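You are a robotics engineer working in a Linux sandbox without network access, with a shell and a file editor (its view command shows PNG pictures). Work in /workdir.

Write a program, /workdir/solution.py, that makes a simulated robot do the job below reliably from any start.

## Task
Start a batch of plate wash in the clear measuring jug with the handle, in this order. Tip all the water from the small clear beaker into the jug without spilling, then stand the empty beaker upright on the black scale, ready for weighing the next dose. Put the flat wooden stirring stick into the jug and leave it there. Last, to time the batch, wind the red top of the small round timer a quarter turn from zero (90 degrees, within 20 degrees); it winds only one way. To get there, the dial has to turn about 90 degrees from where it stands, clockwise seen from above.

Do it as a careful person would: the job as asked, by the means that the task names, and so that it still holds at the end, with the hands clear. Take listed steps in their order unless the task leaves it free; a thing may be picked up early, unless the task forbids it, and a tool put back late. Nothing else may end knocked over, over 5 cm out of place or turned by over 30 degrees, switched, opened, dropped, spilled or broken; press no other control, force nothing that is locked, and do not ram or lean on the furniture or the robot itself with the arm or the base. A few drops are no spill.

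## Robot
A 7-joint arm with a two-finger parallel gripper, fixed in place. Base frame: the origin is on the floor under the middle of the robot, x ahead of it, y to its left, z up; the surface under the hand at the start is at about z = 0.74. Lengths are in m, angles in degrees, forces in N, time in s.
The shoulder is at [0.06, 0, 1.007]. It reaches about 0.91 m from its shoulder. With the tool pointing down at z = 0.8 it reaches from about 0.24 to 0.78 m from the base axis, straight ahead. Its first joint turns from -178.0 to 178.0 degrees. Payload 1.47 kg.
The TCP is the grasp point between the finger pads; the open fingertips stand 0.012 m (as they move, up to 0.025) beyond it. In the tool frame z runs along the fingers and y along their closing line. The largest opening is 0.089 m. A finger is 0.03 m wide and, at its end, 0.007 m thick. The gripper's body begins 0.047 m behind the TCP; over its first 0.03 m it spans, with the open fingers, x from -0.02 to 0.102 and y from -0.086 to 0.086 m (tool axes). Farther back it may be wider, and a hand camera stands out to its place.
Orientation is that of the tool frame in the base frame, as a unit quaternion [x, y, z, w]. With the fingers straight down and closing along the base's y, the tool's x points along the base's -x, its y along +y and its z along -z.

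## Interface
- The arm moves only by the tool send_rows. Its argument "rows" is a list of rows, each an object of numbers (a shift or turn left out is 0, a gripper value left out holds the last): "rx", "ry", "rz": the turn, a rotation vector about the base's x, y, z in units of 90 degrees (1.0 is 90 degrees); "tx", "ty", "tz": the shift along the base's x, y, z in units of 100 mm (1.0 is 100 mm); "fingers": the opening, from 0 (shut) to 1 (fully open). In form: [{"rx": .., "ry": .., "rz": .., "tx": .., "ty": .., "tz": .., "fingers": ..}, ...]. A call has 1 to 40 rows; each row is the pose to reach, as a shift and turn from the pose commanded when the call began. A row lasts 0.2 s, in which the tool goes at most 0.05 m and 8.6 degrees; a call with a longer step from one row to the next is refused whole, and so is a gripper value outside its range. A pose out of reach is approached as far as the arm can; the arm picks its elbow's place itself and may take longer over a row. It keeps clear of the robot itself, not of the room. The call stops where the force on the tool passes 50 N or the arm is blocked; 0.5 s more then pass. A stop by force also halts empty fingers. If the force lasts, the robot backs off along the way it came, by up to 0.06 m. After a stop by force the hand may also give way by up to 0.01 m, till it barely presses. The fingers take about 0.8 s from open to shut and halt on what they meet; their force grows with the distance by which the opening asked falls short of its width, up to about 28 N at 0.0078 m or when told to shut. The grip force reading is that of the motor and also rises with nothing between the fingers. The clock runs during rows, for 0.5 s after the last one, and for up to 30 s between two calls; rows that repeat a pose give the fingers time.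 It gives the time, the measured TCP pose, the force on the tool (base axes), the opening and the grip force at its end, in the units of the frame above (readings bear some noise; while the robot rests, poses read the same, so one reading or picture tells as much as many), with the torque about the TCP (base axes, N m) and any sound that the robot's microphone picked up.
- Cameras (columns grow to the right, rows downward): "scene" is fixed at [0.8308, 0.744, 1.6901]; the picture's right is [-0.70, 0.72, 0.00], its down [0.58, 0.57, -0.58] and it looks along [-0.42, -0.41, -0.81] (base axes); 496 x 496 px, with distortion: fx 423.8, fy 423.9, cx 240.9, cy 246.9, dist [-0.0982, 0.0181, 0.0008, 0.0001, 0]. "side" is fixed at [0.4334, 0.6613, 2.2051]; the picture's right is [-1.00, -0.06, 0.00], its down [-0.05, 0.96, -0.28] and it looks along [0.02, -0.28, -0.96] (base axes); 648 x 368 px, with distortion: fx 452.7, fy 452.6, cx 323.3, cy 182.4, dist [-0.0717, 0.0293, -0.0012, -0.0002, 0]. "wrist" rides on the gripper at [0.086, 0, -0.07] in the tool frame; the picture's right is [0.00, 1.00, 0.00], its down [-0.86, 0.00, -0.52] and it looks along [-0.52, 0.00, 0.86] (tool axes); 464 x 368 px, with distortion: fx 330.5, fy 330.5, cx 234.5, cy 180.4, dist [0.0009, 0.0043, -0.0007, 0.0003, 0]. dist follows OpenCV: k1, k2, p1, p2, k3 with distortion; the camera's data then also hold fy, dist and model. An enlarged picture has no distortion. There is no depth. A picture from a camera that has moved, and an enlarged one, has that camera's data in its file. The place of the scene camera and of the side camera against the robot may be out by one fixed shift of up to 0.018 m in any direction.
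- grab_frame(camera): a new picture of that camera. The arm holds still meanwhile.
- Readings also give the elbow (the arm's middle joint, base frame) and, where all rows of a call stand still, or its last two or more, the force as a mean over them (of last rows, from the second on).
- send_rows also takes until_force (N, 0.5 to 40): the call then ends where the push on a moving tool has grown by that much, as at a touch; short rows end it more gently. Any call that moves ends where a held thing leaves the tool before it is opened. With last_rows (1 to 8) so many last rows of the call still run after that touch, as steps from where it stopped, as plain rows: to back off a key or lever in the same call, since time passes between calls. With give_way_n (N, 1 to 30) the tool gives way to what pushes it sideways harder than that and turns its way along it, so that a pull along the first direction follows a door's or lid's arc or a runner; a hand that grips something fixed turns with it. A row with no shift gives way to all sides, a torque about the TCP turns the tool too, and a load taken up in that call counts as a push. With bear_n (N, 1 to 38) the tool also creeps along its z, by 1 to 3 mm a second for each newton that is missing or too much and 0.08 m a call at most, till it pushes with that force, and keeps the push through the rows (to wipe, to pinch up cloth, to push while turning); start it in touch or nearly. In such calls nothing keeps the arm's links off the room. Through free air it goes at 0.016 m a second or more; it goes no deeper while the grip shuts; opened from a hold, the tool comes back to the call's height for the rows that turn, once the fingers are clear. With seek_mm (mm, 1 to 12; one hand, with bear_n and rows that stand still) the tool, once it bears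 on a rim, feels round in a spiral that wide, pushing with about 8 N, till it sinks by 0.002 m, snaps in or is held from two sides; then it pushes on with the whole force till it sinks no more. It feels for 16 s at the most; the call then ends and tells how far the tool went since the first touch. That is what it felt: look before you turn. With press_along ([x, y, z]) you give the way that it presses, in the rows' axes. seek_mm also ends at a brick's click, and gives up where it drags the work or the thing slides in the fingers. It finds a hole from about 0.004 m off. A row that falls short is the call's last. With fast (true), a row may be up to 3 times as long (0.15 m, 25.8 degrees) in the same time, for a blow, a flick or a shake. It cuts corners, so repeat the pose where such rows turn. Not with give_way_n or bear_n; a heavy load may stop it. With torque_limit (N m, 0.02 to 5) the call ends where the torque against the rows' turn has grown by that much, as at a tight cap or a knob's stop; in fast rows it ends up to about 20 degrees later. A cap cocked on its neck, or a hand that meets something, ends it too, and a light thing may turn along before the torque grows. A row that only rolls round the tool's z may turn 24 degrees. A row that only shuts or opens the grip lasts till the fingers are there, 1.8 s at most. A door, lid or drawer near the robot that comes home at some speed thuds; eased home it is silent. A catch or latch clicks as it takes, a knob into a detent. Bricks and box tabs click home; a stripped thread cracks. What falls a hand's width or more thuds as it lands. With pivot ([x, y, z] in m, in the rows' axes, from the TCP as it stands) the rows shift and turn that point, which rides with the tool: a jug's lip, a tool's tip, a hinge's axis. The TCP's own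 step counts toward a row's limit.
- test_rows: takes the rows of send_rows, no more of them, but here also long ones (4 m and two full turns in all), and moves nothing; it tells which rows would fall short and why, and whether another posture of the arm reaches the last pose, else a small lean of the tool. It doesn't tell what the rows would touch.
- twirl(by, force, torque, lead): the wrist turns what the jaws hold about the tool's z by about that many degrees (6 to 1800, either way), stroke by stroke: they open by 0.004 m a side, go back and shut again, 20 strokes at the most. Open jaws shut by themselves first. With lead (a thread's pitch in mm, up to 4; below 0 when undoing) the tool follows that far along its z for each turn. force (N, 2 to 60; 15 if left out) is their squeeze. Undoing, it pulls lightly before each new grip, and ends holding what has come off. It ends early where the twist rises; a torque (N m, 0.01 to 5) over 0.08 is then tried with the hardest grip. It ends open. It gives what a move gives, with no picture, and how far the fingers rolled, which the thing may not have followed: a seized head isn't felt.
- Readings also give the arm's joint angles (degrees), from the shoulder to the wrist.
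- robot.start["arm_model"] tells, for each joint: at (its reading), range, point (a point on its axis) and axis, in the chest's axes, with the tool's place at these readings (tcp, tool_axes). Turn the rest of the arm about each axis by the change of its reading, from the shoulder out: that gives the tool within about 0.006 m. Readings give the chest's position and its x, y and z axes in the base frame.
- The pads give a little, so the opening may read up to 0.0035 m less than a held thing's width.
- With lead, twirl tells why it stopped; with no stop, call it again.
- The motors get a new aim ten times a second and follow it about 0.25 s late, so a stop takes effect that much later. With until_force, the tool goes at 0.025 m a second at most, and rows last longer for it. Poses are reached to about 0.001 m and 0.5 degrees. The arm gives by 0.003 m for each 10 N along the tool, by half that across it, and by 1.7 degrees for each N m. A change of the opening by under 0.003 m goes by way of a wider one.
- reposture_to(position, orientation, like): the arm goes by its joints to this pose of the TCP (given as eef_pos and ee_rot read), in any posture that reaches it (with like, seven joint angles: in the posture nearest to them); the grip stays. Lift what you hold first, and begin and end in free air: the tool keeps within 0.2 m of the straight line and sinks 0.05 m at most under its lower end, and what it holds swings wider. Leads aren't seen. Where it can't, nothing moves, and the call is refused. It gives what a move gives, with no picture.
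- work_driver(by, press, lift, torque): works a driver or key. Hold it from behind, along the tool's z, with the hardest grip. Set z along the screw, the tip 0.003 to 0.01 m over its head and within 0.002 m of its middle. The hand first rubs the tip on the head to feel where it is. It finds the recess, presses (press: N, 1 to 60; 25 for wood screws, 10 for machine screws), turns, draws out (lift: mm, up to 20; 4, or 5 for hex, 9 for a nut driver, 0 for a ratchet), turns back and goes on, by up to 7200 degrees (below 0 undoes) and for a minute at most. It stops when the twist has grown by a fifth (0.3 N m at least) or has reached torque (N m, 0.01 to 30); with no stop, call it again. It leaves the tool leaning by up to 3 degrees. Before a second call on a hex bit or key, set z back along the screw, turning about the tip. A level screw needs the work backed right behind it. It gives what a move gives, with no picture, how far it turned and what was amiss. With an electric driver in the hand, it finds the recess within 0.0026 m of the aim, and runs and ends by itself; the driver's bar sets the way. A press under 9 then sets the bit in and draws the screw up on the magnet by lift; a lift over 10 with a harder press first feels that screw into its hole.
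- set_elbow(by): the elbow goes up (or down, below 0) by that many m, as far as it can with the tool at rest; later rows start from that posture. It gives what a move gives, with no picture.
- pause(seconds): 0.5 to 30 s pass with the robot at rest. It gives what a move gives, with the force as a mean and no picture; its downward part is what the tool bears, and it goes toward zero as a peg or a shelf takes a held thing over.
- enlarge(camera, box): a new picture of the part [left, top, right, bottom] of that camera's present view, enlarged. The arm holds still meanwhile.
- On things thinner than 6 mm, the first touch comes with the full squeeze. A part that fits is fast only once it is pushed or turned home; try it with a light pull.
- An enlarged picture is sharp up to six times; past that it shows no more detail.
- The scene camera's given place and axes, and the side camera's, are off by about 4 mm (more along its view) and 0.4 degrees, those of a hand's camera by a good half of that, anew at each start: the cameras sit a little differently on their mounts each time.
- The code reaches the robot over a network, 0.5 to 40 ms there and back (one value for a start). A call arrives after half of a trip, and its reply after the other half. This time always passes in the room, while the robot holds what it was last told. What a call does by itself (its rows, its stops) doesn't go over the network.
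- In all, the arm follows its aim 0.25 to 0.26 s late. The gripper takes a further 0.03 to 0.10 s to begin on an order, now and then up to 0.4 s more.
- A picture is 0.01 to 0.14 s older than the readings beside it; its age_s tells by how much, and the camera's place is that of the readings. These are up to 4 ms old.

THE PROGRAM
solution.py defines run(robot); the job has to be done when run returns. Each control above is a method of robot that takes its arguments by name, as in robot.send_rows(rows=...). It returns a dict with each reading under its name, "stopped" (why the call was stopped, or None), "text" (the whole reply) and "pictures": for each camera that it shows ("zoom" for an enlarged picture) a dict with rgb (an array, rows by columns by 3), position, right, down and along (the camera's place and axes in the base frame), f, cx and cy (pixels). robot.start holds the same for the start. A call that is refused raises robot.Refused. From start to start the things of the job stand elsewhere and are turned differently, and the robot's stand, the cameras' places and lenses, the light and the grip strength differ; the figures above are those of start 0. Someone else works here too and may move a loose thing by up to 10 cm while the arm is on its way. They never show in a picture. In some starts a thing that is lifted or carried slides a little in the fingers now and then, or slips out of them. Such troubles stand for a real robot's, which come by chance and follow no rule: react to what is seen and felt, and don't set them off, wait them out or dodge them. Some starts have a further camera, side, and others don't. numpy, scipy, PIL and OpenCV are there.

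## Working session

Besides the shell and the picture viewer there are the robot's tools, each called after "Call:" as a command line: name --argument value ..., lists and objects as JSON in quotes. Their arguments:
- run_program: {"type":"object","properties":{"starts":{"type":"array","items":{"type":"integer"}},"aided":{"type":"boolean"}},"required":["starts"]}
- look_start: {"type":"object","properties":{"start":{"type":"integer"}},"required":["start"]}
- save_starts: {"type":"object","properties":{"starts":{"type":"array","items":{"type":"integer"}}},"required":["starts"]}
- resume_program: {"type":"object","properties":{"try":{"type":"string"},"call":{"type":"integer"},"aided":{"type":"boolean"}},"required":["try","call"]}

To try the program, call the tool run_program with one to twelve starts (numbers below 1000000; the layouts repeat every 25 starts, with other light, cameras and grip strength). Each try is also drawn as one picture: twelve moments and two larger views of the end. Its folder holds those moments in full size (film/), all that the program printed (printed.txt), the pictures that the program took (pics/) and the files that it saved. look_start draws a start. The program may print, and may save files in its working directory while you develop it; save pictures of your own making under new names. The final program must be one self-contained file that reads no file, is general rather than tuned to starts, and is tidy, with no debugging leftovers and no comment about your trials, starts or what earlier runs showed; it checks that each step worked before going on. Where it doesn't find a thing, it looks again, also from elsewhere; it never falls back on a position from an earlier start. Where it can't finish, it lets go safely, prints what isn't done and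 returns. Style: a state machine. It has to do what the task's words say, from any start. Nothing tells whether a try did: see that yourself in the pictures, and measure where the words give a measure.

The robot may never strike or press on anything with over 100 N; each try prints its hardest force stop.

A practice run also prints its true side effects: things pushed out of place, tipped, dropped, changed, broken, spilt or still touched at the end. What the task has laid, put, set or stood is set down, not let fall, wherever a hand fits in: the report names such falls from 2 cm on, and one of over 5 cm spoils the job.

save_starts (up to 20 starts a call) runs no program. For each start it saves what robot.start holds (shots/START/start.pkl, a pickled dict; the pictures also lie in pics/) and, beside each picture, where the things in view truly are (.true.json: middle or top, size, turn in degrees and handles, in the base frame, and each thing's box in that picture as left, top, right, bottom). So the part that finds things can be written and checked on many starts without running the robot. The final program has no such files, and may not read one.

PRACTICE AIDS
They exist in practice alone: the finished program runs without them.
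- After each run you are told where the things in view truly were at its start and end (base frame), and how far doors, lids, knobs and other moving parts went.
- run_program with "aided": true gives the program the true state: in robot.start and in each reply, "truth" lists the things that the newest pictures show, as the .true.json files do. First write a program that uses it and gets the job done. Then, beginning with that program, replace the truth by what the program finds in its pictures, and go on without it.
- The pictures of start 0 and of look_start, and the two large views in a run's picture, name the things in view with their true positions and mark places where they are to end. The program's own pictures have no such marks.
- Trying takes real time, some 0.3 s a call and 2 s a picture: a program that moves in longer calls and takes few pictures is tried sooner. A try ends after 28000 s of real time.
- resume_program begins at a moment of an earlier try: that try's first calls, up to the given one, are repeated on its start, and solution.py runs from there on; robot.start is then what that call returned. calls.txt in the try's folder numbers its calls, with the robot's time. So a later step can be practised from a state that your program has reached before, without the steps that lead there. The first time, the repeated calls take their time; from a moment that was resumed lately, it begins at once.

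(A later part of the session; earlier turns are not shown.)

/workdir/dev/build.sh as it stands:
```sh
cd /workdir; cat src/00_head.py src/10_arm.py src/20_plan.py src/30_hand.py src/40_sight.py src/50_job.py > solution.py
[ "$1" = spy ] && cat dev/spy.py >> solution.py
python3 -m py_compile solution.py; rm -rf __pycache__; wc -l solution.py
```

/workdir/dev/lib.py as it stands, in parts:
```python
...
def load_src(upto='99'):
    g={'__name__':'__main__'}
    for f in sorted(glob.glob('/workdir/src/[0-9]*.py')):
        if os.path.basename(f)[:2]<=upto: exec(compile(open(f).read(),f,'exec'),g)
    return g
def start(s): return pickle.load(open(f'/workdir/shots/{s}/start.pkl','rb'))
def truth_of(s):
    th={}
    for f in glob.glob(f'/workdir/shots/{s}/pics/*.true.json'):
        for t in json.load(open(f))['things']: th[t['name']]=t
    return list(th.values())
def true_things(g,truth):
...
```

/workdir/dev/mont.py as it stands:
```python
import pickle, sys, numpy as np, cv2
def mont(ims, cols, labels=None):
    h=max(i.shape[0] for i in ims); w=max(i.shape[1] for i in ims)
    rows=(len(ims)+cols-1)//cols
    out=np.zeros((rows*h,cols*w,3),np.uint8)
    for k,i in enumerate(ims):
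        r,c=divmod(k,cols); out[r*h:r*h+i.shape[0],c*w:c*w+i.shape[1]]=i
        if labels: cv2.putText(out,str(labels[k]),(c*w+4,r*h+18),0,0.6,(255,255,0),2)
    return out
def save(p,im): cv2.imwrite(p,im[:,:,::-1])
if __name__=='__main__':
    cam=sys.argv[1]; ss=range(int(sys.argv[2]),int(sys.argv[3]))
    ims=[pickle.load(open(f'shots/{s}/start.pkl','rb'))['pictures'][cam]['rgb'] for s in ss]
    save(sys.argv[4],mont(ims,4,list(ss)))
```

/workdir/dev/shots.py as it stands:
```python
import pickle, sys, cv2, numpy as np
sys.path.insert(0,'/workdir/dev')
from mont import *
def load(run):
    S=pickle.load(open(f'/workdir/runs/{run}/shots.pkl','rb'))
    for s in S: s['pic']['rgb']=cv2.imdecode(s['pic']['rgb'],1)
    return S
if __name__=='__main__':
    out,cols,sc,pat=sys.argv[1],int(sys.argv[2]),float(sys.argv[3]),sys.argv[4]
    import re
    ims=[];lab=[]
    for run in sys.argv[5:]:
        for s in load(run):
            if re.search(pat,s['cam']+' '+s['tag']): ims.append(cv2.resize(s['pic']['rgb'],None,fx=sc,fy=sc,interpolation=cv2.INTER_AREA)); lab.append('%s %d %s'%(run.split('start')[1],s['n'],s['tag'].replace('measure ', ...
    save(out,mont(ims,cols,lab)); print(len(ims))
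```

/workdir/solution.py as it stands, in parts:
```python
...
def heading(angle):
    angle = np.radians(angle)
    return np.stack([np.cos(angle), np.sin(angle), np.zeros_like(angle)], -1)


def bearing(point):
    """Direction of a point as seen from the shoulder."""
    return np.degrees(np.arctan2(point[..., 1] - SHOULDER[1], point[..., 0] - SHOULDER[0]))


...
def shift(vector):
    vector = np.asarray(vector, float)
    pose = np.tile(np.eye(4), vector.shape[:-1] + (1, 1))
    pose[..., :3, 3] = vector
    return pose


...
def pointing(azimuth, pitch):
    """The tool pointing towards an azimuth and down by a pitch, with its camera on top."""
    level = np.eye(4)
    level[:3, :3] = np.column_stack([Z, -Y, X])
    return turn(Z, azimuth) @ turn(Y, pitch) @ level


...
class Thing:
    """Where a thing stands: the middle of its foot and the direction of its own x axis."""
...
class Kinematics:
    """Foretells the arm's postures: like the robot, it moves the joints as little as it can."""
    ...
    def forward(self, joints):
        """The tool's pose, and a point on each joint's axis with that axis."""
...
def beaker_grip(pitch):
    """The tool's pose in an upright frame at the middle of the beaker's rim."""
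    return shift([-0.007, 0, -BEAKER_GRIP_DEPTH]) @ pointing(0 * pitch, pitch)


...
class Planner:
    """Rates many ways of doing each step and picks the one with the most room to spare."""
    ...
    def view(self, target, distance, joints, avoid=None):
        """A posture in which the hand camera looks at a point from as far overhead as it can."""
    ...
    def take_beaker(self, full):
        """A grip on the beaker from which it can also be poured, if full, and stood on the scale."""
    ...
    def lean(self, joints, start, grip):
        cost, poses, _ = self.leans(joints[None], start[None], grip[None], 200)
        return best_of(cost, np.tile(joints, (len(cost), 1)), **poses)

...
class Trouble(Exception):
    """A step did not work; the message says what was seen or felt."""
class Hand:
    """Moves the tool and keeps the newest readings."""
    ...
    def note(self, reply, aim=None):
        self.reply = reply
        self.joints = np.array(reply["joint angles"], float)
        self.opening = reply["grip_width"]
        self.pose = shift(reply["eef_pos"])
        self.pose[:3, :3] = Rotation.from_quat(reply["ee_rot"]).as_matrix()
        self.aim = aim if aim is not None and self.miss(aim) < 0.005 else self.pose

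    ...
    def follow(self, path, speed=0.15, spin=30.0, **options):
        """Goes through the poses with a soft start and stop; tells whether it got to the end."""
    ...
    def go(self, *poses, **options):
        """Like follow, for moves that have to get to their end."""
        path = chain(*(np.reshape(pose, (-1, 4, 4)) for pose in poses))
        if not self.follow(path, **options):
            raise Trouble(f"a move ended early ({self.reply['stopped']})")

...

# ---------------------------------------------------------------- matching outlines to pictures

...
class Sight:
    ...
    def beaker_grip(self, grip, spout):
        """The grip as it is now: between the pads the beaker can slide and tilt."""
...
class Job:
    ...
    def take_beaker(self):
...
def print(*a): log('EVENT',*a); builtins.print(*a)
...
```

```bash
cd /workdir && grep -B1 -A3 'likeerr 30' runs/018_start13/log.txt | cut -c1-170; python3 - <<'EOF'
import sys; sys.path.insert(0,'dev')
from lib import *
print('no side:',[s for s in range(40) if 'side' not in start(s)['pictures']])
g=load_src('20'); globals().update({k:v for k,v in g.items() if k!='__name__'})
st=start(0); K=Kinematics(st)
for far in ('beaker','jug','scale','stick','timer'):
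  for where in ([1.5,0,.74],[.1,0.02,.74]):
    th=true_things(g,truth_of(0)); th.pop('bottle',None); good=Planner(K,dict(th)); th[far]=Thing(np.array(where)); P=Planner(K,th); q=np.array(st['joint angles']); T=K.forward(q)[0]
    grip=beaker_grip(np.array(30.)); sg=shift([.095,0,.02])@pointing(0.,90.)
    o=[]
    for n,f in dict(view=lambda:P.view(th[far].foot,.38,q),tb=lambda:P.take_beaker(True),te=lambda:P.take_beaker(False),pour=lambda:P.pour(q,T,grip,0.),stand=lambda:P.stand(q,T,grip),ts=P.take_stick,lean=lambda:P.lean(q,T,sg),wind=lambda:P.wind(92)).items():
        try: r=f(); o.append(n+(':ok' if r else ':None'))
        except Exception as e: o.append(n+':CRASH '+repr(e)[:60])
    print(far,where,*o)
EOF
cat > dev/faults.py <<'EOF'

_Job=Job
class Job(_Job):
    n=Counter()
    def once(s,key,times=1):
        s.n[key]+=1
        if s.n[key]<=times: print('FAULT',key); return True
    def wrong(s,name,angle): s.things[name]=Thing(s.things[name].foot+.06*heading(bearing(s.things[name].foot)+angle),s.things[name].yaw)
    def close_in(s,name,plan,short=0.):
        if name in('beaker','timer') and s.once('belief '+name):
            s.wrong(name,180.); plan=s.planner.take_beaker(True) if name=='beaker' else s.planner.wind(92)
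        return _Job.close_in(s,name,plan,short)
    def pour(s):
        if s.once('pour',2): raise Trouble('injected')
        if s.once('jug belief'): s.wrong('jug',150.)
        return _Job.pour(s)
    def stand(s):
        if s.once('stand',2): raise Trouble('injected')
        if s.once('scale belief'): s.wrong('scale',120.)
        return _Job.stand(s)
    def check_beaker(s):
        if s.once('check'): raise Trouble('injected')
        return _Job.check_beaker(s)
    def put_stick(s):
        if s.once('put'): raise Trouble('injected')
        if s.once('inside'):
            p=s.planner.lean(s.hand.joints,s.hand.aim,s.hold.grip).poses; s.hand.go(p['carry'],speed=.12); s.hand.go(p['inside']); raise Trouble('injected')
        if s.once('jug belief 2'): s.wrong('jug',-150.)
        return _Job.put_stick(s)
    def wind(s):
        f=s.planner.wind
        def w(a):
            p=f(a)
            if a>60: p.poses['stroke']=a/2
            return p
        s.planner.wind=w
        try: return _Job.wind(s)
        finally: s.planner.wind=f
EOF
sh dev/build.sh spy; cat dev/faults.py >> solution.py
```

```text
   105 repos 233.5 [0.6258, 0.0573, 1.0675] [0.9, -0.4, -0.6] [0.0, 0.09, -0.02] 0.0886 0.0 [19, -3, -13, 114, -1, 41, 0] likeerr 15  
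   106 repos 235.9 [0.5644, -0.2862, 1.0679] [-0.6, -0.4, -0.4] [0.04, -0.02, 0.01] 0.0886 0.1 [0, -1, -30, 112, 0, 41, 0] likeerr 30  
        search s 0.59 seen 1.00 q 0.84 d 0 | s 0.00 seen 0.58 q 0.25 d 176
     > wind/find timer/spot timer [0, 2, 0] 0 0.1s
     > wind/wind cost 0.00 1.0s
no side: []
beaker [1.5, 0, 0.74] view:None tb:None te:None pour:ok stand:ok ts:ok lean:ok wind:ok
beaker [0.1, 0.02, 0.74] view:ok tb:None te:None pour:ok stand:ok ts:ok lean:ok wind:ok
jug [1.5, 0, 0.74] view:None tb:None te:ok pour:None stand:ok ts:None lean:None wind:ok
jug [0.1, 0.02, 0.74] view:ok tb:None te:ok pour:None stand:ok ts:None lean:None wind:ok
scale [1.5, 0, 0.74] view:None tb:None te:None pour:ok stand:None ts:ok lean:ok wind:ok
scale [0.1, 0.02, 0.74] view:ok tb:None te:None pour:ok stand:None ts:ok lean:ok wind:ok
stick [1.5, 0, 0.74] view:None tb:ok te:ok pour:ok stand:ok ts:None lean:ok wind:ok
stick [0.1, 0.02, 0.74] view:ok tb:ok te:ok pour:ok stand:ok ts:None lean:ok wind:ok
timer [1.5, 0, 0.74] view:None tb:ok te:ok pour:ok stand:ok ts:ok lean:ok wind:None
timer [0.1, 0.02, 0.74] view:ok tb:ok te:ok pour:ok stand:ok ts:ok lean:ok wind:None
1521 solution.py
```

Call:
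run_program --starts '[5,6,7,21]' --aided true

```text
start 5: the program ran to its end; ended at 555 s after 366 calls; force stops 0; side effects: beaker tipped; spilled 115 ml or g; beaker was dropped, not set down; something was spilt; picture: runs/019_start5/film.png
truly, at the start (base frame, m): lab beaker middle [0.43, 0.008, 0.787], turned 98.0 degrees; measuring jug middle [0.603, 0.232, 0.812], turned -73.0 degrees; bench scale pan top [0.62, 0.0, 0.758], turned -90.0 degrees; stirring stick middle [0.408, 0.298, 0.742], turned 63.0 degrees; dial middle [0.373, -0.243, 0.788], turned to 0.0 degrees (shut 0.0, open 355.0)
truly, at the end (base frame, m): lab beaker middle [0.503, -0.004, 0.792], turned 90.0 degrees; measuring jug middle [0.603, 0.232, 0.812], turned -73.0 degrees; bench scale pan top [0.62, 0.0, 0.758], turned -90.0 degrees; stirring stick middle [0.408, 0.298, 0.742], turned 63.0 degrees; dial middle [0.373, -0.243, 0.788], turned to 0.0 degrees (shut 0.0, open 355.0)
truly, parts that move: dial turns from 0 (shut) to 355 (open) degrees: 0 at the start, 0 to 0 on the way, 0 at the end; plate cleaner flip lid turns from 0 (shut) to 140 (open) degrees: 125 at the start, 125 to 125 on the way, 125 at the end; bench scale tare button slides from 0 (shut) to 2 (open) mm: -0 at the start, -0 to -0 on the way, -0 at the end
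FAULT belief beaker
take_beaker: the beaker has moved
MOVED 41 lab beaker [0.43, 0.008, 0.787] [0.503, -0.004, 0.792] 98.0 90.0 88
take_beaker: a move ended early (stopped in row 14: the held thing left the tool; the commanded pose is now the measured one)
take_beaker: the arm found no way to its next posture
take_beaker: the arm found no way to its next posture
take_beaker: the arm found no way to its next posture
take_beaker: the arm found no way to its next posture
take_beaker: the arm found no way to its next posture
Not done: tipping the water into the jug; standing the beaker on the scale; putting the stick into the jug; winding the timer

start 6: the program ran to its end; ended at 559 s after 253 calls; force stops 0; side effects: none; picture: runs/019_start6/film.png
truly, at the start (base frame, m): lab beaker middle [0.496, 0.231, 0.787], turned -165.0 degrees; measuring jug middle [0.728, 0.471, 0.812], turned 105.0 degrees; bench scale pan top [0.818, 0.123, 0.758], turned -90.0 degrees; stirring stick middle [0.498, 0.427, 0.742], turned 124.0 degrees; dial middle [0.645, -0.143, 0.788], turned to 0.0 degrees (shut 0.0, open 355.0)
truly, at the end (base frame, m): lab beaker middle [0.817, 0.124, 0.805], turned 60.0 degrees; measuring jug middle [0.729, 0.472, 0.812], turned 105.0 degrees; bench scale pan top [0.818, 0.123, 0.758], turned -90.0 degrees; stirring stick middle [0.728, 0.483, 0.857], turned -84.0 degrees; dial middle [0.648, -0.143, 0.788], turned to 87.2 degrees (shut 0.0, open 355.0); timer middle [0.648, -0.143, 0.757], turned -78.0 degrees; bench scale tare button middle [0.714, 0.068, 0.759], slid to -0.0 (shut 0.0, open 0.002); plate cleaner cap middle [1.02, -0.127, 0.971], turned -75.0 degrees; bench scale middle [0.8, 0.123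, 0.749], turned -90.0 degrees; plate cleaner flip lid middle [1.049, -0.12, 0.994], turned to 125.0 degrees (shut 0.0, open 140.0); plate cleaner bottle middle [1.02, -0.127, 0.858], turned -75.0 degrees
truly, parts that move: dial turns from 0 (shut) to 355 (open) degrees: 0 at the start, 0 to 88.1 on the way, 87.2 at the end; bench scale tare button slides from 0 (shut) to 2 (open) mm: -0 at the start, -0 to -0 on the way, -0 at the end; plate cleaner flip lid turns from 0 (shut) to 140 (open) degrees: 125 at the start, 125 to 125 on the way, 125 at the end
FAULT belief beaker
take_beaker: the beaker has moved
FAULT pour
pour: injected
FAULT pour
pour: injected
FAULT jug belief
FAULT stand
stand: injected
FAULT stand
stand: injected
FAULT scale belief
FAULT check
check_beaker: injected
FAULT put
put_stick: injected
FAULT inside
put_stick: injected
FAULT jug belief 2
FAULT belief timer
wind: the timer has moved
The job is done.

start 7: the program ran to its end; ended at 662 s after 302 calls; force stops 0; side effects: none; picture: runs/019_start7/film.png
truly, at the start (base frame, m): lab beaker middle [0.498, 0.143, 0.787], turned 80.0 degrees; measuring jug middle [0.77, 0.462, 0.812], turned 112.0 degrees; bench scale pan top [0.687, 0.0, 0.758], turned -90.0 degrees; stirring stick middle [0.575, 0.412, 0.742], turned 85.0 degrees; dial middle [0.392, -0.074, 0.788], turned to 0.0 degrees (shut 0.0, open 355.0)
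truly, at the end (base frame, m): lab beaker middle [0.689, 0.003, 0.805], turned -160.0 degrees; measuring jug middle [0.77, 0.462, 0.812], turned 112.0 degrees; bench scale pan top [0.687, 0.0, 0.758], turned -90.0 degrees; stirring stick middle [0.799, 0.435, 0.849], turned 154.0 degrees; dial middle [0.395, -0.074, 0.788], turned to 84.8 degrees (shut 0.0, open 355.0); timer middle [0.395, -0.074, 0.757], turned 85.0 degrees; bench scale tare button middle [0.583, -0.055, 0.759], slid to -0.0 (shut 0.0, open 0.002); bench scale middle [0.669, 0.0, 0.749], turned -90.0 degrees
truly, parts that move: dial turns from 0 (shut) to 355 (open) degrees: 0 at the start, 0 to 85.4 on the way, 84.8 at the end; bench scale tare button slides from 0 (shut) to 2 (open) mm: -0 at the start, -0 to -0 on the way, -0 at the end; plate cleaner flip lid turns from 0 (shut) to 140 (open) degrees: 125 at the start, 125 to 125 on the way, 125 at the end
FAULT belief beaker
take_beaker: the beaker has moved
FAULT pour
pour: injected
FAULT pour
pour: injected
MOVED 63 lab beaker [0.497, 0.143, 0.787] [0.49, 0.147, 0.787] 80.0 82.0 0
take_beaker: a move ended early (stopped in row 10: the held thing left the tool; the commanded pose is now the measured one)
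FAULT jug belief
FAULT stand
stand: injected
FAULT stand
stand: injected
MOVED 115 lab beaker [0.488, 0.146, 0.787] [0.486, 0.151, 0.787] 90.0 77.0 0
take_beaker: a move ended early (stopped in row 9: the held thing left the tool; the commanded pose is now the measured one)
FAULT scale belief
FAULT check
check_beaker: injected
FAULT put
put_stick: injected
FAULT inside
put_stick: injected
FAULT jug belief 2
FAULT belief timer
wind: the timer has moved
The job is done.

start 21: the program ran to its end; ended at 752 s after 352 calls; force stops 0; side effects: none; picture: runs/019_start21/film.png
truly, at the start (base frame, m): lab beaker middle [0.44, 0.059, 0.787], turned 47.0 degrees; measuring jug middle [0.787, 0.435, 0.812], turned -9.0 degrees; bench scale pan top [0.829, 0.0, 0.758], turned -90.0 degrees; stirring stick middle [0.421, 0.233, 0.742], turned -56.0 degrees; dial middle [0.592, -0.295, 0.788], turned to 0.0 degrees (shut 0.0, open 355.0)
truly, at the end (base frame, m): lab beaker middle [0.825, 0.002, 0.805], turned -1.0 degrees; measuring jug middle [0.798, 0.441, 0.812], turned -9.0 degrees; bench scale pan top [0.829, 0.0, 0.758], turned -90.0 degrees; stirring stick middle [0.78, 0.47, 0.857], turned 103.0 degrees; dial middle [0.595, -0.298, 0.788], turned to 87.4 degrees (shut 0.0, open 355.0); timer middle [0.595, -0.298, 0.757], turned 169.0 degrees; bench scale tare button middle [0.725, -0.055, 0.759], slid to -0.0 (shut 0.0, open 0.002); large printing plate middle [0.856, -0.525, 0.74], turned -90.0 degrees; plate cleaner cap middle [1.031, -0.25, 0.971], turned -75.0 degrees; bench scale middle [0.811, 0.0, 0.749], turned -90.0 degrees
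truly, parts that move: dial turns from 0 (shut) to 355 (open) degrees: 0 at the start, 0 to 88.2 on the way, 87.4 at the end; bench scale tare button slides from 0 (shut) to 2 (open) mm: -0 at the start, -0 to -0 on the way, -0 at the end; plate cleaner flip lid turns from 0 (shut) to 140 (open) degrees: 125 at the start, 125 to 125 on the way, 125 at the end
FAULT belief beaker
take_beaker: the beaker has moved
FAULT pour
pour: injected
FAULT pour
pour: injected
FAULT jug belief
FAULT stand
stand: injected
FAULT stand
stand: injected
FAULT scale belief
FAULT check
check_beaker: injected
MOVED 166 stirring stick [0.422, 0.232, 0.745] [0.423, 0.242, 0.742] -56.0 -58.0 0
take_stick: a move ended early (stopped in row 10: the held thing left the tool; the commanded pose is now the measured one)
MOVED 186 stirring stick [0.423, 0.242, 0.742] [0.458, 0.183, 0.742] -58.0 -58.0 0
take_stick: the stick has moved
MOVED 210 stirring stick [0.459, 0.182, 0.745] [0.454, 0.184, 0.742] -58.0 -59.0 0
take_stick: a move ended early (stopped in row 10: the held thing left the tool; the commanded pose is now the measured one)
FAULT put
put_stick: injected
FAULT inside
put_stick: injected
MOVED 241 measuring jug [0.787, 0.435, 0.812] [0.798, 0.441, 0.812] -9.0 -9.0 0
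MOVED 268 stirring stick [0.459, 0.177, 0.745] [0.463, 0.171, 0.742] -59.0 -58.0 0
take_stick: a move ended early (stopped in row 10: the held thing left the tool; the commanded pose is now the measured one)
FAULT jug belief 2
FAULT belief timer
wind: the timer has moved
The job is done.
```

```bash
cd /workdir && grep -n -B12 -A8 'MOVED 41' runs/019_start5/log.txt | cut -c1-220; grep -B2 -A1 'REFUSED' runs/019_start5/log.txt | cut -c1-260 | head -24; echo; grep -h -B3 -A1 'left the tool; the' runs/01[789]*/log.txt | grep -E 'send_' | cut -c1-150;  python3 dev/shots.py dev/m.png 4 .8 'wrist take_beaker/close_in' 019_start5
```

```text
37-   32 repos 63.5 [0.409, -0.0257, 1.0677] [0.1, -0.4, 0.9] [-0.03, 0.0, 0.0] 0.0889 0.0 [-22, -31, 0, 134, 28, 76, -90] likeerr 0  
38-        search s 0.32 seen 1.00 q 0.57 d 1 | s 0.02 seen 0.88 q 0.27 d 131
39-     > take_beaker/find beaker/spot beaker [0, 1, 0] 142 0.2s
40-     > take_beaker/take_beaker cost 0.88 5.2s
41-   34 repos 70.2 [0.4212, -0.0261, 1.0003] [1.1, -0.6, -0.1] [0.01, -0.01, -0.03] 0.0889 0.1 [-33, -14, 0, 135, 47, 83, -126] likeerr 1  
42-     > take_beaker/close_in beaker/track beaker s 0.32 seen 1.00 q 0.57 [-1, 2, 0] 127 0.2s
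43-   36 send_ 76.0 [0.4206, -0.0241, 0.8745] [0.3, -0.9, -0.4] [0.0, -0.01, -0.01] 0.0889 0.1 [-31, 0, 1, 143, 52, 68, -141]   
44-     > take_beaker/close_in beaker/track beaker s 0.36 seen 1.00 q 0.61 [0, 1, 0] 82 0.2s
45-   38 send_ 79.7 [0.428, 0.0045, 0.809] [-0.7, 1.5, -0.2] [0.02, 0.01, 0.05] 0.0889 0.1 [-28, 9, 4, 144, 61, 59, -149]   
46-     > take_beaker/close_in beaker/track beaker s 0.18 seen 0.59 q 0.55 [-3, 0, 0] 112 0.2s
47-   40 send_ 81.5 [0.4282, 0.0044, 0.8093] [0.04, 0.19, -0.02] [-0.01, 0.04, 0.0] 0.0698 27.5 [-28, 9, 4, 144, 61, 59, -148]   
48-   41 send_ 85.4 [0.4276, 0.0031, 0.9923] [0.4, 0.1, 0.2] [-0.02, 0.02, -0.01] 0.0 12.2 [-28, -16, 1, 138, 50, 79, -124]  stopped in row 14: the held thing left the tool; the commanded pose is now the measured one 
49:EVENT MOVED 41 lab beaker [0.43, 0.008, 0.787] [0.503, -0.004, 0.792] 98.0 90.0 88
50-EVENT take_beaker: a move ended early (stopped in row 14: the held thing left the tool; the commanded pose is now the measured one)
51-STATE recover
52-   42 pause 87.9 [0.4276, 0.0032, 0.9923] [0.07, -0.07, 0.05] [0.0, 0.0, -0.01] 0.0 20.3 [-28, -16, 1, 138, 50, 79, -124]   
53-   43 send_ 89.0 [0.4277, 0.0028, 1.0] [-0.7, 1.0, 0.2] [0.01, 0.0, -0.02] 0.0 20.3 [-28, -16, 1, 138, 49, 80, -123]   
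54-   44 send_ 90.1 [0.4277, 0.0027, 1.0] [0.15, 0.17, 0.07] [-0.02, -0.01, -0.01] 0.028 0.1 [-28, -16, 1, 138, 49, 80, -123]   
55-   45 send_ 92.2 [0.4181, -0.0354, 1.0525] [-0.4, -0.6, 0.6] [0.0, -0.02, -0.01] 0.028 0.1 [-31, -17, -4, 130, 45, 90, -120]   
56-   46 send_ 93.3 [0.4181, -0.035, 1.0524] [0.15, 0.02, 0.31] [0.01, 0.02, -0.05] 0.028 0.0 [-31, -17, -4, 130, 45, 90, -120]   
57-   47 send_ 94.7 [0.4181, -0.035, 1.0524] [-0.03, -0.09, -0.11] [0.01, 0.0, -0.01] 0.0887 0.0 [-31, -17, -4, 130, 45, 90, -120]   
   95 repos 153.5 [0.3157, 0.4887, 1.172] [0.1, -0.9, -0.6] [0.03, 0.03, -0.01] 0.0887 0.1 [59, 0, 3, 89, 0, 70, -1] likeerr 3  
   96 repos 155.4 [0.22, 0.1818, 1.1535] [-0.6, 0.0, 0.2] [-0.03, -0.02, 0.0] 0.0887 0.0 [31, -42, 0, 123, 17, 102, -60] likeerr 0  
   REFUSED reposture_to it found no way there; nothing moved
EVENT take_beaker: the arm found no way to its next posture
--
        search s 0.09 seen 1.00 q 0.34 d 53 | s -0.01 seen 0.98 q 0.24 d 124
     > take_beaker/find beaker/spot beaker None 0.4s
   REFUSED reposture_to it found no way there; nothing moved
   REFUSED reposture_to it found no way there; nothing moved
   REFUSED reposture_to it found no way there; nothing moved
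   REFUSED reposture_to it found no way there; nothing moved
   REFUSED reposture_to it found no way there; nothing moved
EVENT take_beaker: the arm found no way to its next posture
--
   121 send_ 194.7 [-0.0242, 0.0686, 1.1151] [-0.09, 0.19, 0.04] [-0.03, -0.01, 0.02] 0.0887 0.1 [-124, -72, 4, 143, -30, 135, 121]   
STATE take_beaker
   REFUSED reposture_to it found no way there; nothing moved
   REFUSED reposture_to it found no way there; nothing moved
   REFUSED reposture_to it found no way there; nothing moved
   122 repos 198.3 [0.1341, -0.2549, 1.1686] [0.7, -0.8, -0.5] [0.0, 0.02, -0.01] 0.0887 0.1 [-62, -36, 2, 116, -15, 102, 60] likeerr 0  
--
     > take_beaker/find beaker/candidates beaker ['[-545, 191, -6] -90'] 1.0s
   206 repos 327.1 [0.0854, 0.2946, 1.0752] [-0.7, -0.5, 0.6] [0.0, 0.04, -0.02] 0.0887 0.1 [29, -35, 24, 129, 38, 102, -112] likeerr 1  
   REFUSED reposture_to it found no way there; nothing moved

   33 send_ 69.3 [0.5285, 0.0159, 0.8082] [-0.5, 0.8, -1.0] [-0.02, -0.02, 0.0] 0.0888 0.0 [-16, 48, 0, 85, 35, 98, -150]   
   35 send_ 71.2 [0.5288, 0.0158, 0.8087] [0.27, 0.08, 0.25] [0.0, 0.01, 0.0] 0.068 28.3 [-16, 48, 0, 85, 35, 98, -151]   
   36 send_ 73.8 [0.5304, 0.0142, 0.9327] [0.0, 0.3, 0.2] [-0.06, 0.0, 0.02] 0.0 22.1 [-19, 37, 2, 82, 36, 109, -143]  stopped in row 11: the held thi
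   84 send_ 196.7 [0.1969, 0.4739, 0.9606] [-0.4, -0.1, -0.5] [0.03, 0.04, -0.02] 0.022 28.0 [56, -3, 14, 124, 16, 48, -56]   
   85 send_ 199.1 [0.2684, 0.5774, 1.0287] [0.7, 0.0, -1.0] [0.07, -0.01, 0.03] 0.0001 21.2 [54, 4, 15, 118, 25, 21, -59]  stopped in row 9: the held 
   30 send_ 67.0 [0.585, 0.0518, 0.8095] [-0.3, 0.6, -0.1] [-0.02, 0.0, -0.01] 0.0888 0.1 [27, 58, 0, 74, -49, 102, 143]   
   32 send_ 69.0 [0.5851, 0.052, 0.8096] [0.29, 0.0, 0.11] [-0.02, 0.05, -0.04] 0.0691 27.4 [27, 58, 0, 74, -49, 102, 143]   
   33 send_ 71.3 [0.5845, 0.0508, 0.9115] [0.0, 0.2, 0.2] [0.07, -0.04, -0.03] 0.0001 22.6 [29, 46, -2, 77, -50, 107, 136]  stopped in row 9: the held
   163 send_ 373.8 [0.3675, 0.3129, 0.7649] [0.3, 0.3, 0.4] [0.02, 0.02, 0.0] 0.0495 0.1 [44, 16, 2, 136, -1, 29, -78]   
   164 send_ 375.1 [0.3674, 0.3128, 0.7651] [0.13, -0.07, 0.28] [0.05, 0.0, 0.0] 0.022 28.2 [44, 16, 2, 136, -1, 29, -78]   
   165 send_ 376.9 [0.3722, 0.3064, 0.7682] [-1.5, -0.3, 4.1] [-0.19, -0.12, -0.04] 0.022 28.4 [28, 16, 12, 136, 26, 30, -107]   
   166 send_ 379.3 [0.3728, 0.3072, 0.887] [-0.1, 0.4, 3.3] [-0.07, -0.01, 0.01] 0.0 22.9 [26, 0, 12, 133, 22, 48, -101]  stopped in row 10: the held 
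   207 send_ 463.8 [0.4064, 0.2633, 0.7651] [0.0, 1.1, 1.3] [-0.01, -0.02, 0.03] 0.0497 0.0 [35, 15, 2, 136, -1, 29, -85]   
   208 send_ 465.0 [0.406, 0.264, 0.7653] [0.25, 0.11, 0.55] [-0.01, -0.02, 0.03] 0.022 28.2 [35, 15, 2, 136, -1, 29, -84]   
   209 send_ 466.7 [0.4105, 0.2585, 0.7694] [-0.2, 0.1, 0.9] [-0.16, -0.1, -0.05] 0.022 27.9 [20, 16, 12, 135, 24, 32, -112]   
   210 send_ 469.1 [0.4114, 0.2585, 0.8701] [0.3, 0.2, 1.4] [-0.05, 0.04, -0.04] 0.0 22.9 [19, 2, 11, 133, 21, 48, -107]  stopped in row 10: the held 
   265 send_ 600.4 [0.5085, 0.0938, 0.7653] [0.0, 0.5, 0.3] [-0.04, 0.01, 0.01] 0.0502 0.1 [-24, 23, 34, 130, -24, 33, 88]   
   266 send_ 601.5 [0.5086, 0.0938, 0.7653] [-0.21, -0.03, 0.06] [0.0, 0.02, 0.04] 0.0221 28.0 [-24, 23, 34, 130, -24, 33, 88]   
   267 send_ 603.2 [0.5051, 0.1007, 0.7693] [0.0, 0.0, 1.6] [0.16, 0.1, -0.09] 0.0221 28.0 [-9, 19, 25, 132, -44, 34, 112]   
   268 send_ 605.7 [0.5064, 0.101, 0.877] [0.5, 0.2, -0.1] [-0.01, 0.01, -0.02] 0.0001 20.7 [-11, 3, 30, 131, -25, 45, 95]  stopped in row 10: the hel
   38 send_ 79.7 [0.428, 0.0045, 0.809] [-0.7, 1.5, -0.2] [0.02, 0.01, 0.05] 0.0889 0.1 [-28, 9, 4, 144, 61, 59, -149]   
   40 send_ 81.5 [0.4282, 0.0044, 0.8093] [0.04, 0.19, -0.02] [-0.01, 0.04, 0.0] 0.0698 27.5 [-28, 9, 4, 144, 61, 59, -148]   
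   41 send_ 85.4 [0.4276, 0.0031, 0.9923] [0.4, 0.1, 0.2] [-0.02, 0.02, -0.01] 0.0 12.2 [-28, -16, 1, 138, 50, 79, -124]  stopped in row 14: the held 
   60 send_ 131.2 [0.492, 0.1503, 0.8093] [-0.3, 0.5, 0.6] [0.0, -0.01, 0.04] 0.0889 0.0 [37, 15, 0, 136, -77, 50, 142]   
   62 send_ 133.1 [0.4918, 0.1502, 0.8097] [0.07, 0.34, 0.0] [-0.03, -0.01, -0.01] 0.0702 28.1 [37, 15, 0, 136, -77, 50, 142]   
   63 send_ 135.6 [0.4929, 0.1495, 0.9227] [1.0, 0.4, 1.3] [0.01, 0.04, -0.03] 0.0 23.1 [36, -2, 1, 137, -65, 56, 124]  stopped in row 10: the held th
   112 send_ 256.8 [0.4878, 0.155, 0.8084] [-0.1, 0.5, -0.5] [0.0, 0.05, -0.01] 0.0886 0.1 [41, 32, -3, 108, -39, 77, 146]   
   114 send_ 258.9 [0.4879, 0.1551, 0.8087] [-0.11, 0.05, 0.16] [0.02, 0.02, 0.03] 0.07 27.5 [41, 32, -3, 108, -39, 77, 146]   
   115 send_ 261.3 [0.489, 0.1553, 0.911] [-0.5, 0.7, 1.2] [0.1, 0.02, -0.02] 0.0001 20.1 [42, 22, -3, 106, -38, 87, 139]  stopped in row 9: the held 
4
```

View /workdir/dev/m.png

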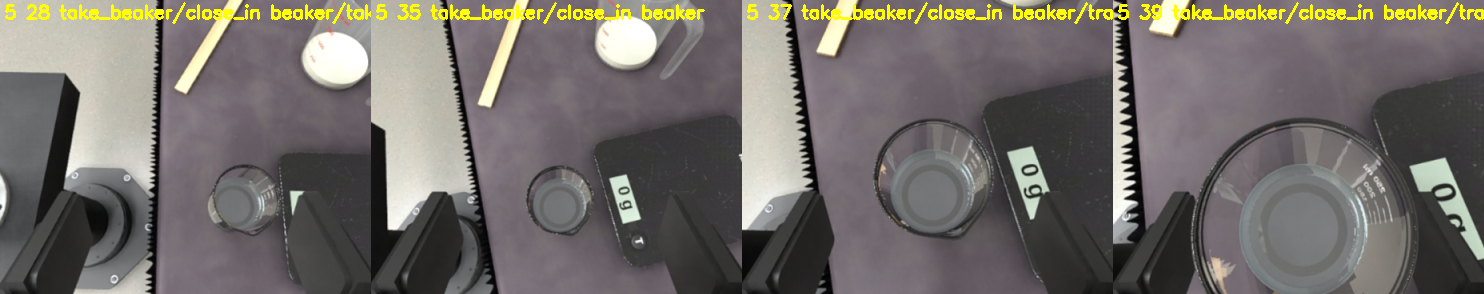

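```bash
cd /workdir && sh dev/build.sh; cat >> solution.py <<'EOF'

def run(robot):
    hand=Hand(robot); print(hand.opening,hand.reply['gripper_force'])
    ok=hand.follow((shift(.183*Z)@hand.aim)[None],speed=.08); print(ok,hand.reply['stopped'],hand.reply['eef_pos'],hand.opening,hand.reply['time_s'])
    r=robot.grab_frame(camera='wrist'); print([(t['centre'],t['tilt']) for t in r['truth'] if 'beaker' in t['name']])
EOF
sed -n 36,44p runs/019_start5/calls.txt | cut -c1-200
```

```text
1440 solution.py
36 76.0 s send_rows
37 76.0 s grab_frame
38 79.7 s send_rows
39 79.7 s grab_frame
40 81.5 s send_rows
41 85.4 s send_rows
42 87.9 s pause
43 89.0 s send_rows
44 90.1 s send_rows
```

Call:
resume_program --try "019_start5" --call 40 --aided true

```text
start 5: the program ran to its end; ended at 85 s after 2 calls; force stops 0; side effects: beaker tipped; spilled 115 ml or g; beaker was dropped, not set down; something was spilt; picture: runs/020_start5/film.png
truly, at the start (base frame, m): lab beaker middle [0.43, 0.008, 0.787], turned 98.0 degrees; measuring jug middle [0.603, 0.232, 0.812], turned -73.0 degrees; bench scale pan top [0.62, 0.0, 0.758], turned -90.0 degrees; stirring stick middle [0.408, 0.298, 0.742], turned 63.0 degrees; dial middle [0.373, -0.243, 0.788], turned to 0.0 degrees (shut 0.0, open 355.0)
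truly, at the end (base frame, m): lab beaker middle [0.216, 0.326, 0.049], turned -127.0 degrees; measuring jug middle [0.603, 0.232, 0.812], turned -73.0 degrees; bench scale pan top [0.62, 0.0, 0.758], turned -90.0 degrees; stirring stick middle [0.408, 0.298, 0.742], turned 63.0 degrees; dial middle [0.373, -0.243, 0.788], turned to 0.0 degrees (shut 0.0, open 355.0); bench scale tare button middle [0.516, -0.055, 0.759], slid to -0.0 (shut 0.0, open 0.002); bench scale middle [0.602, 0.0, 0.749], turned -90.0 degrees; timer middle [0.373, -0.243, 0.757], turned -48.0 degrees
truly, parts that move: dial turns from 0 (shut) to 355 (open) degrees: 0 at the start, 0 to 0 on the way, 0 at the end; plate cleaner flip lid turns from 0 (shut) to 140 (open) degrees: 125 at the start, 125 to 125 on the way, 125 at the end; bench scale tare button slides from 0 (shut) to 2 (open) mm: -0 at the start, -0 to -0 on the way, -0 at the end
0.0693 27.6
False stopped in row 14: the held thing left the tool; the commanded pose is now the measured one [0.4277, 0.0032, 0.9927] 0.0 85.2
[([0.216, 0.326, 0.049], 91)]
```

```bash
cd /workdir && ls runs/020_start5/film runs/020_start5; python3 - <<'EOF'
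import cv2,glob,numpy as np
F=sorted(glob.glob('/workdir/runs/020_start5/film/*'))
print([cv2.imread(f).shape for f in F][:3])
EOF
```

```text
runs/020_start5:
calls.txt
film
film.png
pics
printed.txt
solution.py

runs/020_start5/film:
00_0s.png
01_6s.png
02_14s.png
03_23s.png
04_37s.png
05_43s.png
06_57s.png
07_63s.png
08_70s.png
09_76s.png
10_81s.png
11_85s.png
[(400, 640, 3), (400, 640, 3), (400, 640, 3)]
```

View /workdir/runs/020_start5/film.png

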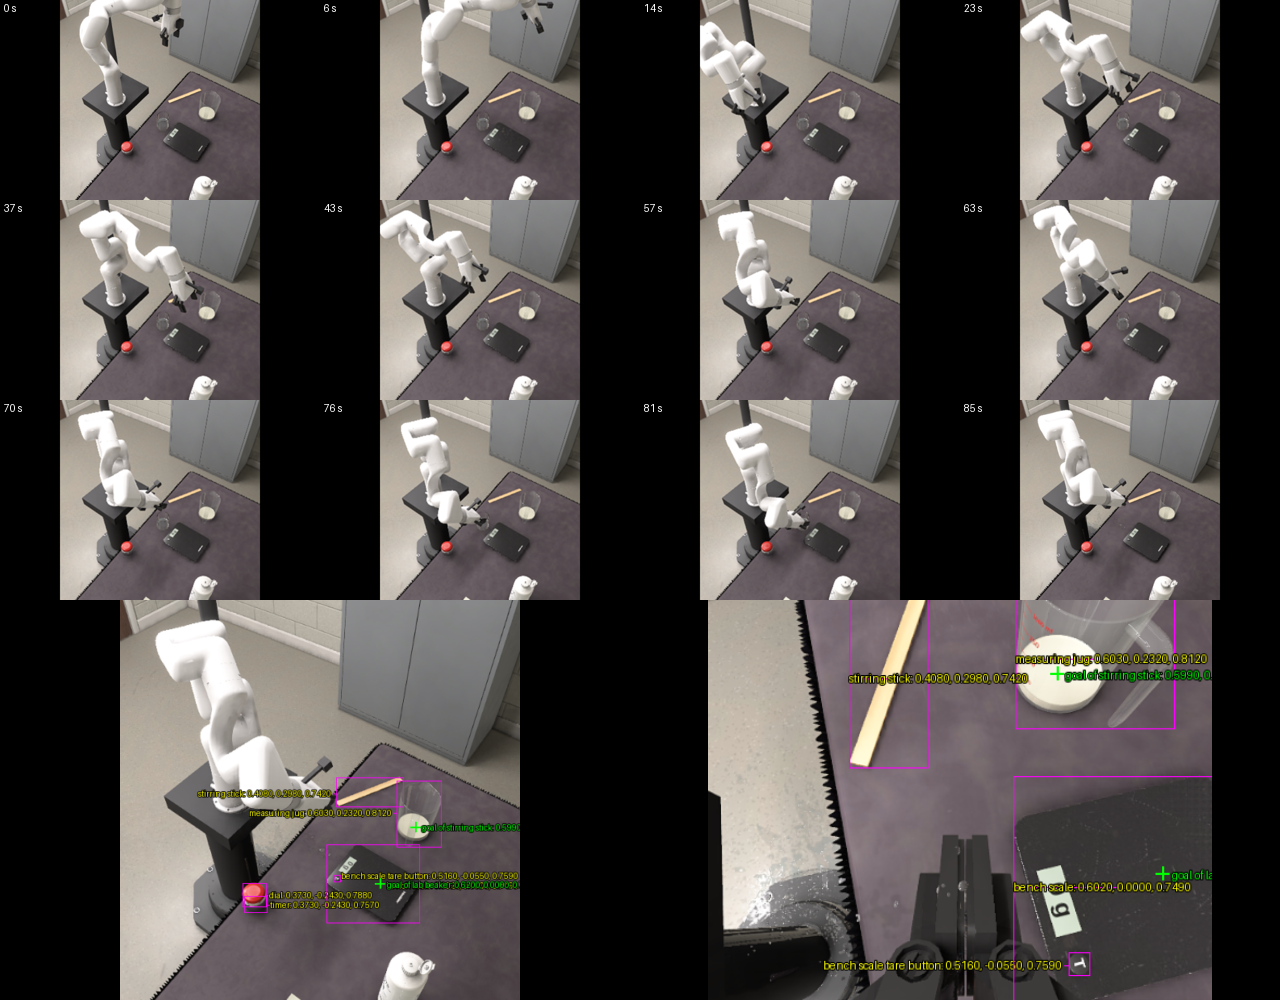

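```bash
cd /workdir && sh dev/build.sh; cat >> solution.py <<'EOF'

def run(robot):
    hand=Hand(robot)
    for k in range(10):
        r=robot.send_rows(rows=[{'tz':.06},{'tz':.18}])
        p=robot.grab_frame(camera='wrist'); print(r['eef_pos'],r['grip_width'],r['contact_force'],r['stopped'],[(t['centre'],t['tilt'],t['yaw']) for t in p['truth'] if 'beaker' in t['name']])
        if r['stopped']: break
EOF
```

```text
1440 solution.py
```

Call:
resume_program --try "019_start5" --call 40 --aided true

```text
start 5: the program ran to its end; ended at 91 s after 20 calls; force stops 0; side effects: beaker is still touched; picture: runs/021_start5/film.png
truly, at the start (base frame, m): lab beaker middle [0.43, 0.008, 0.787], turned 98.0 degrees; measuring jug middle [0.603, 0.232, 0.812], turned -73.0 degrees; bench scale pan top [0.62, 0.0, 0.758], turned -90.0 degrees; stirring stick middle [0.408, 0.298, 0.742], turned 63.0 degrees; dial middle [0.373, -0.243, 0.788], turned to 0.0 degrees (shut 0.0, open 355.0)
truly, at the end (base frame, m): lab beaker middle [0.429, 0.008, 0.968], turned 98.0 degrees; measuring jug middle [0.603, 0.232, 0.812], turned -73.0 degrees; bench scale pan top [0.62, 0.0, 0.758], turned -90.0 degrees; stirring stick middle [0.408, 0.298, 0.742], turned 63.0 degrees; dial middle [0.373, -0.243, 0.788], turned to 0.0 degrees (shut 0.0, open 355.0); bench scale tare button middle [0.516, -0.055, 0.759], slid to -0.0 (shut 0.0, open 0.002); bench scale middle [0.602, 0.0, 0.749], turned -90.0 degrees; timer middle [0.373, -0.243, 0.757], turned -48.0 degrees
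truly, parts that move: dial turns from 0 (shut) to 355 (open) degrees: 0 at the start, 0 to 0 on the way, 0 at the end; bench scale tare button slides from 0 (shut) to 2 (open) mm: -0 at the start, -0 to -0 on the way, -0 at the end
[0.4267, 0.0045, 0.8265] 0.0693 [0.0, 0.7, -2.0] None [([0.428, 0.008, 0.805], 0, 98.0)]
[0.4275, 0.0038, 0.8445] 0.0693 [-0.1, -0.2, -2.4] None [([0.429, 0.008, 0.823], 0, 98.0)]
[0.4287, 0.0043, 0.863] 0.0693 [0.1, 0.0, -1.9] None [([0.43, 0.008, 0.841], 0, 98.0)]
[0.4277, 0.0039, 0.8805] 0.0693 [0.0, 0.3, -2.5] None [([0.429, 0.008, 0.859], 0, 98.0)]
[0.4283, 0.0034, 0.8987] 0.0693 [0.4, -0.1, -2.7] None [([0.43, 0.007, 0.877], 0, 98.0)]
[0.4273, 0.0036, 0.9166] 0.0693 [-0.5, -0.3, -1.8] None [([0.429, 0.007, 0.895], 0, 98.0)]
[0.4277, 0.0034, 0.9349] 0.0693 [0.2, -0.7, -2.6] None [([0.429, 0.007, 0.913], 0, 98.0)]
[0.4264, 0.0036, 0.9529] 0.0693 [-0.2, -0.4, -1.6] None [([0.428, 0.008, 0.931], 0, 98.0)]
[0.4264, 0.0042, 0.9721] 0.0693 [0.8, -0.3, -1.4] None [([0.428, 0.008, 0.95], 0, 98.0)]
[0.4277, 0.0042, 0.9901] 0.0693 [-0.3, 0.4, -1.6] None [([0.429, 0.008, 0.968], 0, 98.0)]
```

```bash
cd /workdir && sh dev/build.sh; cat >> solution.py <<'EOF'

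def run(robot):
    pace=np.minimum(np.minimum(np.arange(1,15),np.arange(14,0,-1)),3); z=np.cumsum(pace)/pace.sum()*1.83
    r=robot.send_rows(rows=[{'tz':float(v)} for v in z[:6]])
    for k in range(3):
        p=robot.grab_frame(camera='wrist'); print(r['time_s'],r['eef_pos'],r['grip_width'],r['contact_force'],r['stopped'],r['text'][-200:] if k==0 else '',[(t['centre'],t['tilt'],t['yaw']) for t in p['truth'] if 'beaker' in t['name']])
        r=robot.pause(seconds=.5)
EOF
```

```text
1440 solution.py
```

Call:
resume_program --try "019_start5" --call 40 --aided true

```text
start 5: the program ran to its end; ended at 86 s after 7 calls; force stops 0; side effects: beaker is still touched; picture: runs/022_start5/film.png
truly, at the start (base frame, m): lab beaker middle [0.43, 0.008, 0.787], turned 98.0 degrees; measuring jug middle [0.603, 0.232, 0.812], turned -73.0 degrees; bench scale pan top [0.62, 0.0, 0.758], turned -90.0 degrees; stirring stick middle [0.408, 0.298, 0.742], turned 63.0 degrees; dial middle [0.373, -0.243, 0.788], turned to 0.0 degrees (shut 0.0, open 355.0)
truly, at the end (base frame, m): lab beaker middle [0.43, 0.008, 0.863], turned 98.0 degrees; measuring jug middle [0.603, 0.232, 0.812], turned -73.0 degrees; bench scale pan top [0.62, 0.0, 0.758], turned -90.0 degrees; stirring stick middle [0.408, 0.298, 0.742], turned 63.0 degrees; dial middle [0.373, -0.243, 0.788], turned to 0.0 degrees (shut 0.0, open 355.0); bench scale tare button middle [0.516, -0.055, 0.759], slid to -0.0 (shut 0.0, open 0.002); bench scale middle [0.602, 0.0, 0.749], turned -90.0 degrees; timer middle [0.373, -0.243, 0.757], turned -48.0 degrees
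truly, parts that move: dial turns from 0 (shut) to 355 (open) degrees: 0 at the start, 0 to 0 on the way, 0 at the end; bench scale tare button slides from 0 (shut) to 2 (open) mm: -0 at the start, -0 to -0 on the way, -0 at the end
83.0 [0.4277, 0.0037, 0.8853] 0.0693 [0.1, 0.7, -2.0] None -137.4]
elbow: [0.0936, -0.0169, 1.3003]
joints allow a turn about the tool's z of: [310.0, -30.0]
chest position: [-0.0, 0.0002, 1.007]
chest axes: [[1.0, 0.0, 0.0], [0.0, 1.0, 0.0], [0.0, 0.0, 1.0]] [([0.429, 0.008, 0.863], 0, 98.0)]
84.0 [0.4279, 0.0037, 0.8851] 0.0693 [-0.3, -0.3, -2.7] None  [([0.43, 0.008, 0.863], 0, 98.0)]
85.0 [0.4279, 0.0037, 0.8851] 0.0693 [0.3, -0.7, -3.0] None  [([0.43, 0.008, 0.863], 0, 98.0)]
```

```bash
cd /workdir && sed -i 's/z\[:6\]/z[:9]/; s/r\[.text.\]\[-200:\] if k==0 else ..,//' solution.py && tail -6 solution.py
```

```text
def run(robot):
    pace=np.minimum(np.minimum(np.arange(1,15),np.arange(14,0,-1)),3); z=np.cumsum(pace)/pace.sum()*1.83
    r=robot.send_rows(rows=[{'tz':float(v)} for v in z[:9]])
    for k in range(3):
        p=robot.grab_frame(camera='wrist'); print(r['time_s'],r['eef_pos'],r['grip_width'],r['contact_force'],r['stopped'],[(t['centre'],t['tilt'],t['yaw']) for t in p['truth'] if 'beaker' in t['name']])
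        r=robot.pause(seconds=.5)
```

Call:
resume_program --try "019_start5" --call 40 --aided true

```text
start 5: the program ran to its end; ended at 87 s after 7 calls; force stops 0; side effects: beaker is still touched; picture: runs/023_start5/film.png
truly, at the start (base frame, m): lab beaker middle [0.43, 0.008, 0.787], turned 98.0 degrees; measuring jug middle [0.603, 0.232, 0.812], turned -73.0 degrees; bench scale pan top [0.62, 0.0, 0.758], turned -90.0 degrees; stirring stick middle [0.408, 0.298, 0.742], turned 63.0 degrees; dial middle [0.373, -0.243, 0.788], turned to 0.0 degrees (shut 0.0, open 355.0)
truly, at the end (base frame, m): lab beaker middle [0.429, 0.007, 0.909], turned 98.0 degrees; measuring jug middle [0.603, 0.232, 0.812], turned -73.0 degrees; bench scale pan top [0.62, 0.0, 0.758], turned -90.0 degrees; stirring stick middle [0.408, 0.298, 0.742], turned 63.0 degrees; dial middle [0.373, -0.243, 0.788], turned to 0.0 degrees (shut 0.0, open 355.0); bench scale tare button middle [0.516, -0.055, 0.759], slid to -0.0 (shut 0.0, open 0.002); bench scale middle [0.602, 0.0, 0.749], turned -90.0 degrees; timer middle [0.373, -0.243, 0.757], turned -48.0 degrees
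truly, parts that move: dial turns from 0 (shut) to 355 (open) degrees: 0 at the start, 0 to 0 on the way, 0 at the end; bench scale tare button slides from 0 (shut) to 2 (open) mm: -0 at the start, -0 to -0 on the way, -0 at the end
83.6 [0.427, 0.0033, 0.9309] 0.0693 [0.1, 0.6, -1.9] None [([0.429, 0.007, 0.909], 0, 98.0)]
84.6 [0.4271, 0.0033, 0.9305] 0.0693 [-0.3, -0.3, -2.7] None [([0.429, 0.007, 0.909], 0, 98.0)]
85.6 [0.4271, 0.0033, 0.9305] 0.0693 [-0.2, 0.2, -3.2] None [([0.429, 0.007, 0.909], 0, 98.0)]
```

```bash
cd /workdir && sed -i 's/z\[:9\]/z[:11]/' solution.py
```

```text
(no output)
```

Call:
resume_program --try "019_start5" --call 40 --aided true

```text
start 5: the program ran to its end; ended at 87 s after 7 calls; force stops 0; side effects: beaker is still touched; picture: runs/024_start5/film.png
truly, at the start (base frame, m): lab beaker middle [0.43, 0.008, 0.787], turned 98.0 degrees; measuring jug middle [0.603, 0.232, 0.812], turned -73.0 degrees; bench scale pan top [0.62, 0.0, 0.758], turned -90.0 degrees; stirring stick middle [0.408, 0.298, 0.742], turned 63.0 degrees; dial middle [0.373, -0.243, 0.788], turned to 0.0 degrees (shut 0.0, open 355.0)
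truly, at the end (base frame, m): lab beaker middle [0.429, 0.006, 0.939], turned 96.0 degrees; measuring jug middle [0.603, 0.232, 0.812], turned -73.0 degrees; bench scale pan top [0.62, 0.0, 0.758], turned -90.0 degrees; stirring stick middle [0.408, 0.298, 0.742], turned 63.0 degrees; dial middle [0.373, -0.243, 0.788], turned to 0.0 degrees (shut 0.0, open 355.0); bench scale tare button middle [0.516, -0.055, 0.759], slid to -0.0 (shut 0.0, open 0.002); bench scale middle [0.602, 0.0, 0.749], turned -90.0 degrees; timer middle [0.373, -0.243, 0.757], turned -48.0 degrees
truly, parts that move: dial turns from 0 (shut) to 355 (open) degrees: 0 at the start, 0 to 0 on the way, 0 at the end; bench scale tare button slides from 0 (shut) to 2 (open) mm: -0 at the start, -0 to -0 on the way, -0 at the end
84.0 [0.4271, 0.0027, 0.9619] 0.0687 [0.2, 0.6, -1.9] None [([0.429, 0.006, 0.94], 0, 95.0)]
85.0 [0.4271, 0.0029, 0.9615] 0.0687 [-0.3, -0.6, -2.2] None [([0.429, 0.006, 0.939], 1, 96.0)]
86.0 [0.4271, 0.0029, 0.9615] 0.0687 [0.2, -1.1, -0.8] None [([0.429, 0.006, 0.939], 1, 96.0)]
```

```bash
cd /workdir && sed -i 's/z\[:11\]/z[:12]/' solution.py
```

```text
(no output)
```

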